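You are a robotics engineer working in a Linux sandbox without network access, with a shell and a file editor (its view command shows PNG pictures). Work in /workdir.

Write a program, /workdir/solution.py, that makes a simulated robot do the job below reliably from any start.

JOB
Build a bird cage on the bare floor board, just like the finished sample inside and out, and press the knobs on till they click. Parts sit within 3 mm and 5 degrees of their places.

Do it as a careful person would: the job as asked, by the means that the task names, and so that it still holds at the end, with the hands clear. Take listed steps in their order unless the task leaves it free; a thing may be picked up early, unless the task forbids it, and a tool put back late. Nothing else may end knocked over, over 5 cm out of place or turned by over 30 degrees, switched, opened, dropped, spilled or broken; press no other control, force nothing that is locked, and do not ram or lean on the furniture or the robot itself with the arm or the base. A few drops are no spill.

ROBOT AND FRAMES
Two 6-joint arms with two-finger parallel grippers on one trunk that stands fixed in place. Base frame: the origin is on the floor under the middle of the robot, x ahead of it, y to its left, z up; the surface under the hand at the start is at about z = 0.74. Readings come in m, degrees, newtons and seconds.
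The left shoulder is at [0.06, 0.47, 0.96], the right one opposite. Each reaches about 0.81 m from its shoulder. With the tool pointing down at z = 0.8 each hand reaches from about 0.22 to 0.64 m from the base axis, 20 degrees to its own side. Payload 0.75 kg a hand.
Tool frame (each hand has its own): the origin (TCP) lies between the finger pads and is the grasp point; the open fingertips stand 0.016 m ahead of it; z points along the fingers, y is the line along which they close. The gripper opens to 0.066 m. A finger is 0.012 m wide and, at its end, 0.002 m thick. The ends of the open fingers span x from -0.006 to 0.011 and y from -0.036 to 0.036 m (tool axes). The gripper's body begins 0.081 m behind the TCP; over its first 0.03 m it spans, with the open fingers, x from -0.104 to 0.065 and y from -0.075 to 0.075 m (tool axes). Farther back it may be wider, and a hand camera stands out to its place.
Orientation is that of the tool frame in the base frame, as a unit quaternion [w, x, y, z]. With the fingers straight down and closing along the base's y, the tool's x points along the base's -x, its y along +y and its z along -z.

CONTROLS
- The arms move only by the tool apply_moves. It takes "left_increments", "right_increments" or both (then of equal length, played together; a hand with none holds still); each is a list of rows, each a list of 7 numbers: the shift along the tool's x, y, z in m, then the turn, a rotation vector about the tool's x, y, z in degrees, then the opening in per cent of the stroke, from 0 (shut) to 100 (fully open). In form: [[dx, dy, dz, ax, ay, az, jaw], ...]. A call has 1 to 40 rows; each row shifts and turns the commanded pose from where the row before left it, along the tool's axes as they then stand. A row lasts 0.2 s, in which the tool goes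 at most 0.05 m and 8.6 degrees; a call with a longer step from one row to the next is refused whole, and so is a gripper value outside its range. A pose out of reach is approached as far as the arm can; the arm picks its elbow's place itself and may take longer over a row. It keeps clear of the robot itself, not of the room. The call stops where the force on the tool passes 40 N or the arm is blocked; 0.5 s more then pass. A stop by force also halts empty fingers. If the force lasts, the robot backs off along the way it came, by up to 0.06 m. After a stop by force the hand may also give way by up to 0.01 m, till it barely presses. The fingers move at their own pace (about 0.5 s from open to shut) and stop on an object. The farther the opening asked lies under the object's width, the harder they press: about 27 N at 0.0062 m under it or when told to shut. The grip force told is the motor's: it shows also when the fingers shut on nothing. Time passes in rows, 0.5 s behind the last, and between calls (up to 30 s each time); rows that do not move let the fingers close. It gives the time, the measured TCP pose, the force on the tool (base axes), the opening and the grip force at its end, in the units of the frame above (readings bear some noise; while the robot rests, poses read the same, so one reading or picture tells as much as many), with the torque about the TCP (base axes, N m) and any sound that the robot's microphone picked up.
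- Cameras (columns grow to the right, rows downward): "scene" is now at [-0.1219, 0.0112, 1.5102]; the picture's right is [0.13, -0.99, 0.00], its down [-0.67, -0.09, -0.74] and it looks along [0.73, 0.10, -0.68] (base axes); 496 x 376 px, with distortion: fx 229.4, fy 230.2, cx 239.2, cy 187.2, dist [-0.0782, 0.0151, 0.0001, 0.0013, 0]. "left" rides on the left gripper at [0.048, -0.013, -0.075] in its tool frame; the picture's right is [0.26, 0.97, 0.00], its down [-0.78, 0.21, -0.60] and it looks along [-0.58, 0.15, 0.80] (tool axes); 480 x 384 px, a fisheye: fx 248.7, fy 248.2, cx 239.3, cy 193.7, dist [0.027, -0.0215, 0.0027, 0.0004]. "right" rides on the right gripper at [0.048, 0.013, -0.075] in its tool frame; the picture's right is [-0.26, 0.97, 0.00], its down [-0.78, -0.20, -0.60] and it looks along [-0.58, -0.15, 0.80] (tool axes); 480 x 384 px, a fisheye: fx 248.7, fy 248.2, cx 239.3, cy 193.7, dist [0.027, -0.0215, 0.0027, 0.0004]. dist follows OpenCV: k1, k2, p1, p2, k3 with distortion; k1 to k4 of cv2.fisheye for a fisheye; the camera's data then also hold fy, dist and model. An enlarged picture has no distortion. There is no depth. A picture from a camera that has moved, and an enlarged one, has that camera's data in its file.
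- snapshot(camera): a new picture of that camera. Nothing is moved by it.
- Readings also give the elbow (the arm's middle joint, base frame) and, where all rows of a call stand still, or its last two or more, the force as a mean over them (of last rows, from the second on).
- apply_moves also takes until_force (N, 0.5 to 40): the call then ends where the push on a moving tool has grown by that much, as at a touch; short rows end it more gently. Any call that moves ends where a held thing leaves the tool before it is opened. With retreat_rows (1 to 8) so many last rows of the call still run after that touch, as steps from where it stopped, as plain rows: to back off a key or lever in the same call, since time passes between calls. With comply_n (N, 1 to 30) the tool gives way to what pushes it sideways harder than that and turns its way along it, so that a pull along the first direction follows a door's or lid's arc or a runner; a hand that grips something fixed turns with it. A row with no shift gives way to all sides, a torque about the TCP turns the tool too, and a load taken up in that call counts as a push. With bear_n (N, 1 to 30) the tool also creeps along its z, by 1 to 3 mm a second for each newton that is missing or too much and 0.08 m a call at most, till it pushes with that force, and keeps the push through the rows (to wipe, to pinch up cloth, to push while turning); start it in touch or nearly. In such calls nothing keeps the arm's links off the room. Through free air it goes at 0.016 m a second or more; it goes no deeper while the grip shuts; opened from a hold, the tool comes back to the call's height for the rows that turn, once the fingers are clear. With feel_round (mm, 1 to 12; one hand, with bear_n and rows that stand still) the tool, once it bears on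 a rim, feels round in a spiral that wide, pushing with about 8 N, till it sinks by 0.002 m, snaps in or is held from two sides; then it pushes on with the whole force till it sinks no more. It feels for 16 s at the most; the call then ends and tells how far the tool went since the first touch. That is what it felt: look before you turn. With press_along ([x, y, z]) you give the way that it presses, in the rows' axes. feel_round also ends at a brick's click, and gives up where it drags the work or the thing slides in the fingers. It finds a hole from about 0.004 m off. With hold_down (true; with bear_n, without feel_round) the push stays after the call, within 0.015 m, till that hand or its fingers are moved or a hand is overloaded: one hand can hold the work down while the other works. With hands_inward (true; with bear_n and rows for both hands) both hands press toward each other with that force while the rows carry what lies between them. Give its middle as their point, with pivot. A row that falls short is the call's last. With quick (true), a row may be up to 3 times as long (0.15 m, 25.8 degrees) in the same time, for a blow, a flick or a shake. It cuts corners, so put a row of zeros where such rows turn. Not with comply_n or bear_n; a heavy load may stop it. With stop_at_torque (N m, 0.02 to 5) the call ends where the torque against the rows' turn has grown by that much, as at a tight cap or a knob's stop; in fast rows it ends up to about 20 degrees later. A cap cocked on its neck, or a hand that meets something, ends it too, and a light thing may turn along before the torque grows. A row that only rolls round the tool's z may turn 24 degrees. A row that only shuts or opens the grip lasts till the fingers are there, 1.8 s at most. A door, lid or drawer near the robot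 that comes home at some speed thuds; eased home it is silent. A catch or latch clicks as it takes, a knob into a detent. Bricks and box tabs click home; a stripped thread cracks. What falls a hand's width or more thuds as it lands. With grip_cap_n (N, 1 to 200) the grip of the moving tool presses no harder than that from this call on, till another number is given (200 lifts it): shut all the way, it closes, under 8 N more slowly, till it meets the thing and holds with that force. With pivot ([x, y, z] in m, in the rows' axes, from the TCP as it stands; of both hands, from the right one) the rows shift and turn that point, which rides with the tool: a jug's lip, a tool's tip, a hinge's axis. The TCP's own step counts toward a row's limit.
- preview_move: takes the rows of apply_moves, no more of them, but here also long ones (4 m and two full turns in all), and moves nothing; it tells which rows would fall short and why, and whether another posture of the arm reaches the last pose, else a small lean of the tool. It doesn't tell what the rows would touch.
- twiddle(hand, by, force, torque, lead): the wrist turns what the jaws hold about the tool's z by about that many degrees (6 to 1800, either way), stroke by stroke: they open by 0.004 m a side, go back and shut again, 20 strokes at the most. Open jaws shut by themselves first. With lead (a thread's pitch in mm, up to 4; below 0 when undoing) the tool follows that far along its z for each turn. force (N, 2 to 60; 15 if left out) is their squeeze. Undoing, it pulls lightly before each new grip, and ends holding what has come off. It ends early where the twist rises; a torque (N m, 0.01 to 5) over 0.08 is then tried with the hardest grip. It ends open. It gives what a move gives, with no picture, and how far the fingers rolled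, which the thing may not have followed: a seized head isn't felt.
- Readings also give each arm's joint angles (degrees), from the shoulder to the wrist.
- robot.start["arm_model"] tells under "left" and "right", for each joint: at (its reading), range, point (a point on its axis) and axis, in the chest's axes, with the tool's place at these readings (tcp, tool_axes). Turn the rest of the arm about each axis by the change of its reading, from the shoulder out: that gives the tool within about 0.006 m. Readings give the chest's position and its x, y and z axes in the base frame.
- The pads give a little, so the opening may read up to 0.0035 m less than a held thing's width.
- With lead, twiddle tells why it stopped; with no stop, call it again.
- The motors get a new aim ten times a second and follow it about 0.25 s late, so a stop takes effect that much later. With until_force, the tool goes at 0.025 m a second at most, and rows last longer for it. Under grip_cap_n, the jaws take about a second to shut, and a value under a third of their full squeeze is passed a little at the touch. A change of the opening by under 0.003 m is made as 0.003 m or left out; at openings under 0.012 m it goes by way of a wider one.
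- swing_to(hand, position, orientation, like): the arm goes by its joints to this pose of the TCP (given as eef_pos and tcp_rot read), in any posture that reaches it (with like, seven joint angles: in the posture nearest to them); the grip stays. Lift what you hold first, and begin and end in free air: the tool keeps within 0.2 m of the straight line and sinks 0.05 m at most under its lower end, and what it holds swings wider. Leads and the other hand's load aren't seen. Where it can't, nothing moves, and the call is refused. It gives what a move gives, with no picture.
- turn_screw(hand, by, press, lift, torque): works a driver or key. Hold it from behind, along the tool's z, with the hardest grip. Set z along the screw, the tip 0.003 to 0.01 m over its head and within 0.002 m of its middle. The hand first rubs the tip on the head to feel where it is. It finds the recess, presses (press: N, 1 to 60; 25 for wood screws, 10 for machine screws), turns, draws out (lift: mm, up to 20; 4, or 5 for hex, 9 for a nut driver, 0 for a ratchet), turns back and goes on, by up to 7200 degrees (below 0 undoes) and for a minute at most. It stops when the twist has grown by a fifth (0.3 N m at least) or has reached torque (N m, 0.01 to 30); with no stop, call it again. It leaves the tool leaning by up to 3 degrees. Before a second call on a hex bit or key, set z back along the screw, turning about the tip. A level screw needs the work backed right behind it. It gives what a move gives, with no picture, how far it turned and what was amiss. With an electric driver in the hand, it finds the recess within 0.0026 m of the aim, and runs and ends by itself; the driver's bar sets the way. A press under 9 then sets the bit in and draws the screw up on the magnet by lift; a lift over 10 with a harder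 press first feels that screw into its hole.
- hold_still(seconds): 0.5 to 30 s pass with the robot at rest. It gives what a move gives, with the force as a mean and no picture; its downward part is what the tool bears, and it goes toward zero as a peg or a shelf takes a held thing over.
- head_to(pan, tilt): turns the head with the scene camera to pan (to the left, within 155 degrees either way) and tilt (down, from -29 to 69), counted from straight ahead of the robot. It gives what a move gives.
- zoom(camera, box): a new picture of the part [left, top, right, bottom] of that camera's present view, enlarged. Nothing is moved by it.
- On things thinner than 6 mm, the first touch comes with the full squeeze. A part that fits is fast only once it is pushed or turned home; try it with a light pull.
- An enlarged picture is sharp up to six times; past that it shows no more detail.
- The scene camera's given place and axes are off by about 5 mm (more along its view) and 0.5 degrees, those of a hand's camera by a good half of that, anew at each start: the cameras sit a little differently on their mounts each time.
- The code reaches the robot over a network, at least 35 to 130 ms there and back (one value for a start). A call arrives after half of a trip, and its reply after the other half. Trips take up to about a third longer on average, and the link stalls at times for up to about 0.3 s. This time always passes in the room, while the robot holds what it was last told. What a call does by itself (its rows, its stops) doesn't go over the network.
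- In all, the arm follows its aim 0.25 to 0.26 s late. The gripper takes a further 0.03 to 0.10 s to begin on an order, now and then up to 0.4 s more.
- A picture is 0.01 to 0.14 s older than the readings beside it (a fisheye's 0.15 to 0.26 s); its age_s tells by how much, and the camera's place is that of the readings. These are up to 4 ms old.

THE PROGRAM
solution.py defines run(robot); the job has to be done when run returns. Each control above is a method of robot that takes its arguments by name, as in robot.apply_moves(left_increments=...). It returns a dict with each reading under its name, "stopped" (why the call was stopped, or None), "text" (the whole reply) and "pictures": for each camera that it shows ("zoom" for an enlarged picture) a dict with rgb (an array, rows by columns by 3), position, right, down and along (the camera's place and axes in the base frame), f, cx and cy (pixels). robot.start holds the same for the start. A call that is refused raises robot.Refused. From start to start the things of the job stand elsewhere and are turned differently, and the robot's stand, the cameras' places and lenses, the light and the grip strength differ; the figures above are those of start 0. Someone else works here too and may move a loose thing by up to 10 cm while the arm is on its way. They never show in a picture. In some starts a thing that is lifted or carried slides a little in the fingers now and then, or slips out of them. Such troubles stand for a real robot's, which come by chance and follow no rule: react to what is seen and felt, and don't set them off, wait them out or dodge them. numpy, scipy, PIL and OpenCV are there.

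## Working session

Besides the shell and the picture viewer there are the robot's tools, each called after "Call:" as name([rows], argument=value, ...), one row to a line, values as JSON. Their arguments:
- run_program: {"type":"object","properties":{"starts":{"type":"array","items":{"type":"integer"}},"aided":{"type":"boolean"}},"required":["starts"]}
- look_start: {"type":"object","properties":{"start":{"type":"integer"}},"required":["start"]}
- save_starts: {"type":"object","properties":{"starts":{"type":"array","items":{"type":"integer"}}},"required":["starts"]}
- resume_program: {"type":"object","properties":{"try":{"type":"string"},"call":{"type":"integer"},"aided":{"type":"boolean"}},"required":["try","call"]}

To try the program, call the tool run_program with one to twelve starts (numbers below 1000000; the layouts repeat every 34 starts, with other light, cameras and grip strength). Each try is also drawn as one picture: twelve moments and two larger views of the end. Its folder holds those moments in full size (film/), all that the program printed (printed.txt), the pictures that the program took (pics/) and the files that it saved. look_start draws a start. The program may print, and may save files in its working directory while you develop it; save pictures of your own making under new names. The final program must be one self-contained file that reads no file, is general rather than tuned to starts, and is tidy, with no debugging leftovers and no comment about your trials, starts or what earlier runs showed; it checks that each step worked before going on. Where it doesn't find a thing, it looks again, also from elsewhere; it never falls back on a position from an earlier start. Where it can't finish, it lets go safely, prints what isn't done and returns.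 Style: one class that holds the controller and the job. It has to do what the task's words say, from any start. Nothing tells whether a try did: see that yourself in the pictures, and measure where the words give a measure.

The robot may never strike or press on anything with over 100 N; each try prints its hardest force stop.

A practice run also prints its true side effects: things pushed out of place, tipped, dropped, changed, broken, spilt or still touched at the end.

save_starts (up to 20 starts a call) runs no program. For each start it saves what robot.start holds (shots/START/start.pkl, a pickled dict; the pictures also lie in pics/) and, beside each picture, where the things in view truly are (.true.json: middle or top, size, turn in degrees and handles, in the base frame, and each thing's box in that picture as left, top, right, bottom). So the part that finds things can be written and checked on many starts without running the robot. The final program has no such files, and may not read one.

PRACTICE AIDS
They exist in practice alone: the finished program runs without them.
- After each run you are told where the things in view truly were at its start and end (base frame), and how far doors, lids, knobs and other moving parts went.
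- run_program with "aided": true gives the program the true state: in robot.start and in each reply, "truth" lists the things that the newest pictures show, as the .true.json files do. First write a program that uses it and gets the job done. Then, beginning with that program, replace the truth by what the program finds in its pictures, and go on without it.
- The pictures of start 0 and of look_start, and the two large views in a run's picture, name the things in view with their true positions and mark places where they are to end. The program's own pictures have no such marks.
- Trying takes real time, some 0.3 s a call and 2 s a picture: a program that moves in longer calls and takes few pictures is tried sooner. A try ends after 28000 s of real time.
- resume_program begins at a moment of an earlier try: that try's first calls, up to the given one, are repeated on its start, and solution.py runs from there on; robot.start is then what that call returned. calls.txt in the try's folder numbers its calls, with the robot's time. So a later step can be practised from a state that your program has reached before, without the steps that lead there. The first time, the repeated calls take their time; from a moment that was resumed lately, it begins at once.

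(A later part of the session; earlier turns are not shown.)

```bash
cd /workdir && ls && wc -l src/*.py && cat mk.sh && cat sh2.sh show.sh
```

```text
__pycache__
an.py
ba.py
ba_sets.pkl
col.pkl
dev.py
dev_old.py
e1.py
e2.py
e3.py
e4.py
e5.py
e6.py
e7.py
e8.py
ed.py
edges.json
lay.py
m.png
mk.sh
mont.py
mounts.pkl
pics
plot.py
reach.py
runs
sh2.sh
shape.json
shots
show.sh
sim_out.txt
sim_time.txt
solution.py
src
src_ctx3
src_ctx5
src_ctx6
src_old
start0
t1.py
t10.py
t11.py
t12.py
t13.py
t14.py
t2.py
t3.py
t4.py
t5.py
t6.py
t7.py
t8.py
t9.py
t_a.py
t_cons.py
t_cup.py
t_dr.py
t_e.py
t_feas.py
t_fing.py
t_k.py
t_lag.py
t_lag2.py
t_lag3.py
t_lag4.py
t_lag5.py
t_mem.py
t_r.py
t_sim.py
tab.py
tab.txt
tour.pkl
v
   113 src/a_geom.py
   249 src/b_shapes.py
   363 src/c_vision.py
   109 src/d_arm.py
   104 src/d_grips.py
   316 src/e_move.py
   305 src/f_look.py
   307 src/g_plan.py
   491 src/h_job.py
   102 src/kin.py
    10 src/run1.py
     8 src/run2.py
    19 src/run_dev.py
   110 src/z_dev.py
  2606 total
#!/bin/bash
# mk.sh [checkpoint] [steps] : dev build
cd /workdir; cat src/[a-h]_*.py src/z_dev.py > solution.py
python3 - "$@" <<'P' >> solution.py
import sys,base64,zlib
a=sys.argv[1:]+['','','']
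print('CK=%r'%(base64.b64encode(zlib.compress(open(a[0],'rb').read())).decode() if a[0] not in('','-') else None))
print('STEPS=%s'%(a[1] or 999))
print('DROPS=%r'%a[2].split(','))
P
cat src/run_dev.py >> solution.py; python3 -m py_compile solution.py
#!/bin/bash
# sh2.sh run : troubles only
./show.sh $1 ${2:-120} | grep -v "plug off\|corners\|leans\|press\|snap\|File\|^    \|Traceback\|Not done\|jaws" | grep -v "== .* fit " | sed 's/ of the [a-z]* rack//; s/apply_moves stopped in//; s/; the commanded.*//' | uniq -c | sed 's/^ *1 //' | head -${3:-22}
#!/bin/bash
# show.sh run : short log
grep -v "^  \[" /workdir/runs/$1/printed.txt | grep -v '^ *$' | cut -c1-${2:-170}
```

```bash
cd /workdir && cat src/h_job.py
```

```text
    # ------------------------------------------------------------ taking and putting down

    def confirm(self, thing):
        """Look at a thing that should be about where it is believed to be, and at what it stands with."""
        for arm in self.arms:
            if arm.held is thing:
                return self.sight(arm, [samples(thing)], 1)
        lead = thing.parent or thing
        group = [thing] + [other for other in self.group_of(lead) if other is not thing and other in self.things]
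        loosen(self.belief, lead, (1.5, 1.5, 0), (0, 0, 5 if lead.kind == "knob" else 0.5))
        views = self.views_of(samples(thing), [thing], 0.03)
        if lead.kind == "knob":
            good = self.best_of([thing], spun(thing, world(thing)), views, (4, 4, 0), (0, 0, 15), 0.55)
        else:
            good = self.match(views, group).good
        if not good:
            if thing is lead and thing.kind in RESTS:
                self.forget(thing)
            elif thing is lead or self.match(views, group[1:], 0.6).good:
                self.lose(thing)
            raise RuntimeError(f"the {thing.name} isn't where it was")
        return None

    def approach(self, plan):
        """Bring the open fingers to just before their grip."""
        if not self.other(plan.arm).held:
            self.park(self.other(plan.arm))
        plan.arm.opening = plan.how.opening
        self.set_jaws(plan.arm, plan.how.opening, plan.how.squeeze)
        self.travel(plan.arm, plan.take)

    def reach(self, plan):
        """Bring the fingers round a thing, after a last look at it."""
        arm, part = plan.arm, plan.part
        self.approach(plan)
        self.confirm(part)
        moved = difference(world(part) @ plan.grip, plan.start @ plan.grip)
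        if length(moved[:3]) > 0.012 or length(moved[3:]) > 20 * DEG:
            raise RuntimeError(f"the {part.name} has moved")
        grip = world(part) @ plan.grip
        self.slide(arm, grip @ shift(z=-0.6 * BACK_OFF), grip)
        if not self.settle(arm, grip, [PINCH], 0.0012) and length(difference(world(arm.tool), grip)[:3]) > 0.004:
            raise RuntimeError(f"the fingers don't get round the {part.name}")

    def settle(self, arm, tool, points, tolerance, tries=3):
        """Correct the arm until points of the tool's frame are where they would be with the tool at this pose."""
        for attempt in range(tries + 1):
            if np.abs((apply(world(arm.tool), points) - apply(tool, points)) * (1, 1, 0.5)).max() < tolerance:
                return True
            if attempt < tries:
                self.slide(arm, tool, pace=0.1)
        return False

    def take(self, plan):
        """Grip a part and lift it, or take it over from the other hand, unless it is held already."""
        arm, giver, part, how = plan.arm, self.other(plan.arm), plan.part, plan.how
        if arm.held is part:
            return
        self.reach(plan)
        self.set_jaws(arm, 0)
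        if not -0.008 < arm.width - how.width < 0.007 or arm.width < 0.001:
            raise RuntimeError(f"the fingers missed the {part.name}")
        attach(part, arm.tool)
        arm.held, arm.grip_width = part, arm.width
        # The pads square the part up and centre it between them.
        off = difference(pose(-PINCH) @ part.local @ plan.grip @ pose(PINCH), np.eye(4)) * (1, 0, 1, 0, 1, 0)
        part.local = pose(PINCH + off[:3], rot(off[3:])) @ pose(-PINCH) @ inv(plan.grip)
        self.slacken(arm, 3, afresh=True)
        if giver.held is part:
            giver.held = None
            self.let_go(giver, giver.opening)
        else:
            self.slide(arm, shift(z=how.lift) @ world(arm.tool), pace=0.25, touching=True)
            self.withdraw(arm)

    def hand_over(self, plan):
        self.take(plan)
        self.travel(plan.arm, plan.hover)
        self.take(plan.onward)
        self.park(plan.arm)

    def slacken(self, arm, scale, afresh=False):
        """Allow for the held part to have slid and turned between the pads."""
        T = world(arm.tool)
        loosen(self.belief, arm.held, scale * np.array((0.5, 0.15, 0.5)), scale * np.array((0.25, 0.8, 0.25)), T, afresh,
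               apply(T, PINCH))

    def sight(self, arm, patches, slack):
        """See the held part anew together with the cage, round each patch of points."""
        part, cage = arm.held, self.group_of(self.board)
        views = [view for points in patches for view in self.views_of(points, [part, *cage])]
        memory, best, score = remember(self.belief), None, 0
        for turn, scale in ((0, slack), (0, 5), (0, 12), (20, 10), (-20, 10), (40, 10), (-40, 10)):
            part.local = pose(PINCH) @ about(1, turn) @ pose(-PINCH) @ part.local
            self.slacken(arm, scale)
            if scale > slack:
                self.match(views, [part])
            result = self.match(views, [part, *cage])
            if result.good and result.match[part.name] > score + 0.04 + abs(turn) / 300:
                best, score = remember(self.belief), result.match[part.name]
            recall(self.belief, memory)
            if score > 1.5 * fair_match(part):
                break
        if not best:
            raise RuntimeError(f"the {part.name} isn't seen in the fingers")
        recall(self.belief, best)

    @staticmethod
    def tool_for(arm, T):
        """The tool's pose that brings the held part to this one."""
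        return T @ inv(arm.held.local)

    def let_go(self, arm, width):
        """Open the fingers a little and back off along them."""
        if arm.held:
            attach(arm.held, None)
            arm.held = None
        arm.opening = width
        self.set_jaws(arm, width)
        self.slide(arm, world(arm.tool) @ shift(z=-BACK_OFF), touching=True)

    def put_down(self, plan):
        goal = plan.goal @ plan.grip
        self.travel(plan.arm, plan.hover)
        self.slide(plan.arm, shift(z=0.008) @ goal, shift(z=0.0005) @ goal, pace=0.25, touching=True)
        self.let_go(plan.arm, plan.how.opening)

    def lay_aside(self, plan):
        part = plan.part
        self.take(plan)
        self.put_down(plan)
        T = world(part)
        yaw = heading(T[:, 2] if part.kind == "knob" else T[:, 0])
        put(part, flat(*centre(part)[:2], 0, yaw) @ RESTS[part.kind])
        loosen(self.belief, part, (3, 3, 0), (0, 0, 4), afresh=True)
        self.confirm(part)

    # ------------------------------------------------------------ dragging

    def pull(self, plan):
        """Drag the board or a rack along the plan's path."""
        arm, thing = plan.arm, plan.part
        self.reach(plan)
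        hooked = plan.how.opening < plan.how.width
        self.set_jaws(arm, plan.how.width + 0.008 if hooked else 0)
        grip = inv(world(thing)) @ world(arm.tool)
        tools = shift(z=-0.009 * hooked) @ plan.path @ grip  # a hook has to bear down, or it rides out of the recess
        end = tools[-1]
        self.slide(arm, shift(z=-0.009 * hooked) @ world(arm.tool), *tools, pace=0.4, touching=True)
        beyond = nudged(end, difference(end, world(arm.tool)) * (1, 1, 0, 0, 0, 1))  # the soft arm trails under the load
        if self.line(arm, beyond) is not None:
            self.slide(arm, beyond, pace=0.3, touching=True)
        self.slide(arm, world(arm.tool), touching=True)
        T, pivot = world(arm.tool) @ inv(grip), world(arm.tool)[:3, 3]
        put(thing, flat(*T[:2, 3], 0, heading(T[:, 0])) @ RESTS[thing.kind])
        self.let_go(arm, plan.how.opening)
        slips = pose(pivot) @ about(2, np.arange(-40, 41, 10)) @ pose(-pivot) @ world(thing)
        if not self.best_of(self.group_of(thing), slips, self.views_of(samples(thing), [thing], 0.04), (5, 5, 0), (0, 0, 4)):
            self.forget(thing)

    def drag(self, thing, how, goal):
        """Lay a thing that is in the way aside, or else pull the board or a rack toward a goal."""
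        sweep = self.sweep(thing, goal, how)
        plan = cheapest(self.plan_aside(part, swept(thing, sweep.path)) for part in sweep.in_way)
        if np.isfinite(plan.cost):
            return self.lay_aside(plan)
        # What stays in the way gets shoved along, so it must not come near the table's edge.
        safe = np.cumprod(self.on_table(sweep.path, samples(thing, np.eye(4))) > 0.08) if sweep.in_way else 1
        plan = self.plan_pull(thing, how, sweep.path[:None if np.all(safe) else max(safe.sum(), 2)])
        self.pulls += 1
        if not np.isfinite(plan.cost):
            raise RuntimeError(f"the {thing.name} can't be dragged within reach")
        self.pull(plan)
        for part in sweep.in_way:
            self.forget(part)
        return None

    def move_board(self):
        """Bring the board nearer to its site; if that takes many pulls, settle for a site with less turning."""
        if self.pulls in (5, 8, 11):
            self.site = self.building_site()
        nearer = pose(self.site[:3, 3], world(self.board)) if self.setbacks % 3 == 2 else self.pinch_site()
        if nearer is None:
            self.drag(self.board, HANDLING["board"], self.site)
        else:
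            self.drag(self.board, HANDLING["hooked board"], nearer)

    # ------------------------------------------------------------ fitting the parts

    def watch(self, arm, points, depth):
        """Bring the other hand's camera to where it sees the points from the side, clear of the arm's way."""
        way = [swept(part, [shift(z=-depth - HOVER) @ world(part) @ shift(z=z) for z in (0, -BACK_OFF)])
               for part in arm.body[-3:]]

        def aslant(ways, _):
            return 2 * np.abs(ways[:, 0]) + 4 * np.abs(ways[:, 2] + 0.55)

        self.go_to_see(self.other(arm), points, preference=aslant, but=[arm.held, self.board],
                       keep_off=[np.concatenate(boxes) for boxes in zip(*way)])

    def beside_pegs(self, arm, plan):
        """Joint angles that hold a wall a little to one side of its place over the posts, clear of their pegs."""
        tools = [pose(0.022 * side * plan.goal[:3, 1]) @ self.links_at(arm, plan.hover)[6] for side in (1, -1)]
        joints = self.joints_for(arm, np.array(tools))[:, int(plan.hover[4] < 0)]
        return joints[np.nan_to_num(awkwardness(joints), nan=np.inf).argmin()]

    def home_of(self, part, seated):
        """A part's pose when it is seated so on the board; the roof and the knobs go where their pegs stand."""
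        T = world(self.board) @ seated
        if part.kind in ("roof", "knob"):
            pegs = np.array([apply(world(post), UP * PEG_TOP * MM)[:2] for post in self.placed("post")])
            T[:2, 3] = pegs.mean(0) if part.kind == "roof" else pegs[length(pegs - T[:2, 3]).argmin()]
        return T

    def fit_part(self, plan):
        """Take a part and put it in its place on the board."""
        arm, part, how = plan.arm, plan.part, plan.how
        seated = inv(world(self.board)) @ plan.goal
        self.take(plan)
        self.travel(arm, self.beside_pegs(arm, plan) if "wall" in part.kind else plan.hover)
        mouth = apply(shift(z=how.depth) @ world(self.board) @ seated, feet_of(part))
        self.watch(arm, mouth, how.depth - how.drop)
        loosen(self.belief, self.board, (0.7, 0.7, 0), (0, 0, 0.3))
        self.sight(arm, [np.vstack([mouth, samples(part)])], 1)
        slid = difference(inv(part.local), plan.grip)
        if length(slid[:3]) > 0.008 or length(slid[3:]) > 10 * DEG:
            raise RuntimeError(f"the {part.name} has slid in the fingers")
        if "wall" in part.kind:
            self.thread_wall(arm, seated)
        else:
            self.plug(arm, seated, how.depth, mouth)
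        self.slide(arm, self.tool_for(arm, shift(z=how.drop) @ self.home_of(part, seated)), pace=0.2, touching=True)
        self.let_go(arm, how.width + 0.01)
        self.seat(part, self.board, self.home_of(part, seated))
        plan.place.part, self.setbacks = part, 0
        self.confirm(part)

    def plug(self, arm, seated, depth, mouth):
        """Start the held part in its socket or on its pegs: try a short way, and look whether it has gone in."""
        part, feet = arm.held, feet_of(arm.held)

        def tool_at(height, aside=(0, 0)):
            return self.tool_for(arm, shift(*np.multiply(aside, MM), depth + height * MM) @ self.home_of(part, seated))

        def look(slack):
            self.sight(arm, [np.vstack([mouth, samples(part)])] + [mouth] * (part.kind in ("post", "perch")), slack)
            return apply(world(part), feet)[:, 2].max() - mouth[0, 2]

        for miss in ((0, 0), (0, 0), (1, 1), (-1, -1), (1, -1), (-1, 1), (0, 0)):
            self.slide(arm, tool_at(4, miss), pace=0.2)
            look(0.3)
            self.settle(arm, tool_at(3, miss), apply(part.local, feet), 0.0008)
            self.slide(arm, tool_at(-7, miss), pace=0.12, touching=True)
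            loosen(self.belief, self.board, (0.3, 0.3, 0), (0, 0, 0.1))
            height = look(2)
            off = inv(world(self.board) @ seated) @ world(part)
            print("   plug off", round(height / MM, 1), off[:3, 3] / MM, rotvec(off) / DEG, "tool", difference(world(arm.tool), tool_at(-7))[:3] / MM)
            if height < -0.0035:
                return
            self.slide(arm, shift(z=0.012) @ world(arm.tool), pace=0.2, touching=True)
        raise RuntimeError(f"the {part.name} doesn't go in")

    def thread_wall(self, arm, seated):
        """Bring the held wall into the grooves of its two posts, one corner after the other, and stand it level."""
        wall = arm.held
        half = wall.shape.halves[0, 0]
        feet = np.array([(-half, 0, 0), (half, 0, 0)])
        posts = [min(self.placed("post"), key=lambda post: length(post.local[:3, 3] - foot)) for foot in apply(seated, feet)]
        sides = [np.rint(post.local[:3, :3].T @ inward) for post, inward in zip(posts, (seated[:3, 0], -seated[:3, 0]))]

        def grooves():
            """The ends of the grooves' floors at the posts' tops, in the frame of the wall's place."""
            return np.array([apply(inv(seated) @ post.local, (GROOVE_FLOOR * side + UP * POST_HEIGHT) * MM)
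                             for post, side in zip(posts, sides)])

        def tool_at(heights, along=0.0, across=(0, 0)):
            """In mm: the corners' heights over the posts, the shift along the wall, and each corner's shift across."""
            ends = mouths + MM * np.c_[(0, 0), across, heights]
            way = unit(ends[1] - ends[0])
            side = unit(np.cross(UP, way))
            axes = np.array([way, side, np.cross(way, side)]).T
            return self.tool_for(arm, world(self.board) @ seated @ pose(ends.mean(0) + along * MM * way, axes))

        def look(slack, sway):
            """How far each corner stands clear of its groove's floor, aside from its middle, and above it (mm)."""
            for post in posts:
                loosen(self.belief, post, (0.1, 0.1, 0), (sway, sway, 0.3), world(post))
            self.sight(arm, [end + CUBE * 0.008 for end in apply(world(self.board) @ seated, grooves())], slack)
            offs = (apply(inv(world(self.board) @ seated) @ world(wall), feet) - grooves()) * [(1, 1, 1), (-1, 1, 1)] / MM
            print("   corners", offs.ravel(), "posts", (grooves() - mouths)[:, :2].ravel() / MM)
            return offs

        mouths, entered = grooves(), 0
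        self.slide(arm, tool_at((HOVER / MM, HOVER / MM)), pace=0.15)
        for miss in (0, 0, 0, 0, 0.6, -0.6, 0, 1.2, -1.2, 0.6, -0.6, 0, 0):
            heights, along, across = (((3, 11), 1.3, (miss, 0)), ((-5, 3), -0.9, (0, miss)))[entered]
            self.slide(arm, tool_at(heights, along, across), pace=0.1, touching=bool(entered))
            look(0.3, 0.3)
            mouths[entered:] = grooves()[entered:]
            self.settle(arm, tool_at(heights, along, across), apply(wall.local, feet[[entered]]), 0.0006, 4)
            self.slide(arm, tool_at(np.subtract(heights, 8), along, across), pace=0.08, touching=True)
            entered = int(np.sum(np.cumprod(look(1.5, 0.6)[:, 2] < -2)))
            if entered == 2:
                self.slide(arm, tool_at((-18, -18)), pace=0.1, touching=True)
                offs = look(1.5, 0.6)
                # A corner that has missed its groove runs down the post's face and pushes the posts apart.
                if offs[:, 0].sum() < 3.2 and np.abs(offs[:, 1]).max() < 2.2 and offs[:, 2].max() < -10:
                    return
                self.slide(arm, tool_at((6, 6)), pace=0.15, touching=True)
                entered = 0
        raise RuntimeError(f"the {wall.name} doesn't go into its grooves")

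    def placed(self, kind):
        return [place.part for place in self.places if place.kind == kind and place.part]

    def press(self, place):
        """Push on a knob with the fingertips, harder each time, until it is heard to click."""
        knob, how, clicks = place.part, HANDLING["pressed knob"], self.clicks
        place.tries += 1
        plan = self.plan(knob, how, self.offers(knob, how), world(knob)[None], how.lift)
        if not np.isfinite(plan.cost):
            raise RuntimeError(f"no hand gets at the {knob.name} to press it")
        arm = plan.arm
        self.approach(plan)
        self.confirm(knob)
        top = world(knob) @ plan.grip
        self.slide(arm, shift(z=0.004) @ top)
        self.settle(arm, shift(z=0.003) @ top, [PINCH], 0.0008)
        self.slide(arm, shift(z=-0.001) @ top, pace=0.08, touching=True)
        for force in (22, 29, 36):
            if self.clicks > clicks or self.slide(arm, shift(z=-0.003) @ top, pace=0.02, force=-force * UP, touching=True):
                break
            print("   press", force, difference(world(arm.tool), top)[:3] / MM, self.last[arm.name + "_force"])
        place.fast = self.clicks > clicks
        self.slide(arm, shift(z=0.006) @ top, pace=0.05, touching=True)
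        self.let_go(arm, how.opening)

    def lean_of(self, place):
        """The upright pose of the post in this place, and how far its peg is seen to stand off from there."""
        post = place.part
        upright = min(self.goals(place, world(self.board)), key=lambda T: length(difference(T, world(post))[3:]))
        around = apply(upright, (CUBE * (20, 20, 50) + UP * (POST_HEIGHT - 20)) * MM)
        views = self.views_of(around, self.group_of(self.board))
        if not self.best_of([post], [upright], views, 0.3, (0.6, 0.6, 2), 0.74):
            leans = [upright @ about(2, way) @ shift(x=0.01) @ about(1, angle) @ shift(x=-0.01) @ about(2, -way)
                     for angle in (0, 3, 6, 9, 13) for way in np.linspace(0, 360, 2 * angle + 1, endpoint=False)]
            if not self.best_of([post], leans, views, 0.5, (1.2, 1.2, 2)):
                self.seat(post, self.board, upright)
        return upright, apply(inv(upright) @ world(post), UP * PEG_TOP * MM)[:2]

    def leaning_post(self):
        """A plan to take a post that has jammed askew by its peg and stand it up; None if all stand upright."""
        for arm in self.arms:
            self.park(arm)
        self.confirm(self.board)
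        leans = [(place, *self.lean_of(place)) for place in self.places if place.kind == "post"]
        print("   leans", np.array([lean[2] for lean in leans]).ravel() / MM)
        for place, upright, off in sorted(leans, key=lambda lean: (lean[0].tries, -length(lean[2]))):
            if length(off) > 0.0025 and place.tries < 4:
                how = handling("post", 8, 20, [(0, 0, PEG_TOP - 8)], heading(off) + np.array((-120, -90, -60, 60, 90, 120)),
                               range(0, 76, 15), leaning(20, 80), lift=5)
                plan = self.plan(place.part, how, self.offers(place.part, how), upright[None], how.lift)
                if np.isfinite(plan.cost):
                    place.tries += 1
                    loosen(self.belief, place.part, 0.3, (0.7, 0.7, 1), upright)
                    return plan
        return None

    def straighten(self, plan):
        arm, post = plan.arm, plan.part
        self.reach(plan)
        self.set_jaws(arm, 0)
        self.slide(arm, plan.goal @ inv(world(post)) @ world(arm.tool), pace=0.12, touching=True)
        self.seat(post, self.board, plan.goal)
        self.let_go(arm, plan.how.opening)

    # ------------------------------------------------------------ the job

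    def next_step(self):
        """Do the next thing that is to be done."""
        held = [arm.held for arm in self.arms if arm.held]
        if self.board not in self.things:
            raise RuntimeError("the board isn't found")
        for arm in self.arms:
            if len(arm.visited) < 4:
                return self.calibrate(arm)
        if self.site is None:
            self.search()
            self.site = self.building_site()
            for rack in self.racks:
                rack.home = world(rack).copy()
        if not any(place.part for place in self.places) and not held:
            if self.displacement(world(self.board), self.site) > 0.3 + 0.06 * self.pulls:
                return self.move_board()
            plan = cheapest(self.plan_aside(knob) for knob in self.hemmed_in())
            if np.isfinite(plan.cost):
                return self.lay_aside(plan)
        for rack in self.racks:
            emptied = all(part.parent is self.board for part in self.parts if part.rack is rack)
            if emptied and rack.kind in HANDLING and self.displacement(world(rack), rack.home) > 1.2 and not held:
                return self.drag(rack, HANDLING[rack.kind], rack.home)
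        for place in self.places:
            if place.part and not place.fast and place.tries < 3 and not held:
                return self.press(place)
        places = next(filter(None, ([place for place in self.places if place.kind in stage and not place.part]
                                    for stage in STAGES)))
        if "wall" in places[0].kind or places[0].kind == "roof":
            plan = self.leaning_post()
            if plan:
                return self.straighten(plan)
        parts = held or [part for part in self.parts if part in self.things and part.parent is not self.board
                         and any(place.kind == part.kind for place in places)]
        if not parts:
            self.gather()
            self.search()
            raise RuntimeError(f"no {places[0].kind} was at hand")
        plan = self.first_of([part for part in parts if part.parent is None] or parts, places)
        if plan.cost > 3 and plan.part.kind in RESTS:
            aside = self.plan_aside(plan.part)
            if aside.cost < plan.cost + 1:
                with self.supposing([(plan.part, aside.goal)]):
                    later = cheapest(self.plans_for(plan.part, places)).cost
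                if later + 2 < plan.cost:
                    return self.lay_aside(aside)
        if plan.cost > 6:
            passing = self.plan_handover(plan.part, [place for place in places if place.kind == plan.part.kind])
            rack = plan.part.parent
            if min(plan.cost, passing.cost) > 8 and rack and rack.kind in HANDLING:
                nearer = self.rack_site(plan.part)
                if nearer is not None:
                    return self.drag(rack, HANDLING[rack.kind], nearer)
            if passing.cost + 3 < plan.cost:
                return self.hand_over(passing)
        if not np.isfinite(plan.cost):
            if plan.part.parent is None:
                self.lose(plan.part)
            raise RuntimeError(f"the {plan.part.name} can't be brought to its place")
        return self.fit_part(plan)

    def withdraw(self, arm):
        """Lift what a hand holds out of where it sticks, or else open the fingers and back them off."""
        if arm.held:
            rises = np.array([shift(z=z) for z in np.arange(0, 0.2, 0.01)])
            clear = self.room(arm.held, rises @ world(arm.held), self.obstacles(arm, other_arm=False)) > 0.001
            if not clear[0]:
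                self.slide(arm, shift(z=0.01) @ rises[clear.argmax()] @ world(arm.tool), pace=0.2, touching=True)
        elif self.gaps(arm, arm.joints[None], self.obstacles(arm))[0] < 0.008 or arm.jaw == 0:
            self.let_go(arm, arm.opening)

    def attempt(self, step, *arguments):
        """Run a step, and tell whether it worked."""
        try:
            step(*arguments)
        except (RuntimeError, ValueError, self.robot.Refused) as trouble:
            print(trouble)
            return False
        return True

    def recover(self):
        """Get the hands clear after a step has failed."""
        self.setbacks += 1
        for arm in self.arms:
            self.attempt(self.withdraw, arm)
            if not arm.held:
                self.attempt(self.park, arm)

    def retire(self, arm):
        """Lay down what a hand still holds, and take the arm away."""
        if arm.held:
            plan = self.plan_aside(arm.held, anyhow=True)
            if not np.isfinite(plan.cost):
                raise RuntimeError(f"there is no spot to lay the {arm.held.name} down")
            self.put_down(plan)
        self.park(arm)

    def build(self):
        self.look_round()
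        for _ in range(90):
            if self.setbacks > 10 or all(place.part and (place.fast or place.tries >= 3) for place in self.places):
                break
            if not (self.attempt(self.review) and self.attempt(self.next_step)):
                self.recover()
        for arm in self.arms:
            if not self.attempt(self.retire, arm):
                self.attempt(self.withdraw, arm)
                self.attempt(self.retire, arm)
        undone = [f"a {place.kind} isn't in its place" if not place.part else f"the {place.part.name} hasn't clicked"
                  for place in self.places if not (place.part and place.fast)]
        print("Not done: " + "; ".join(undone) if undone else "The cage is built.")
```

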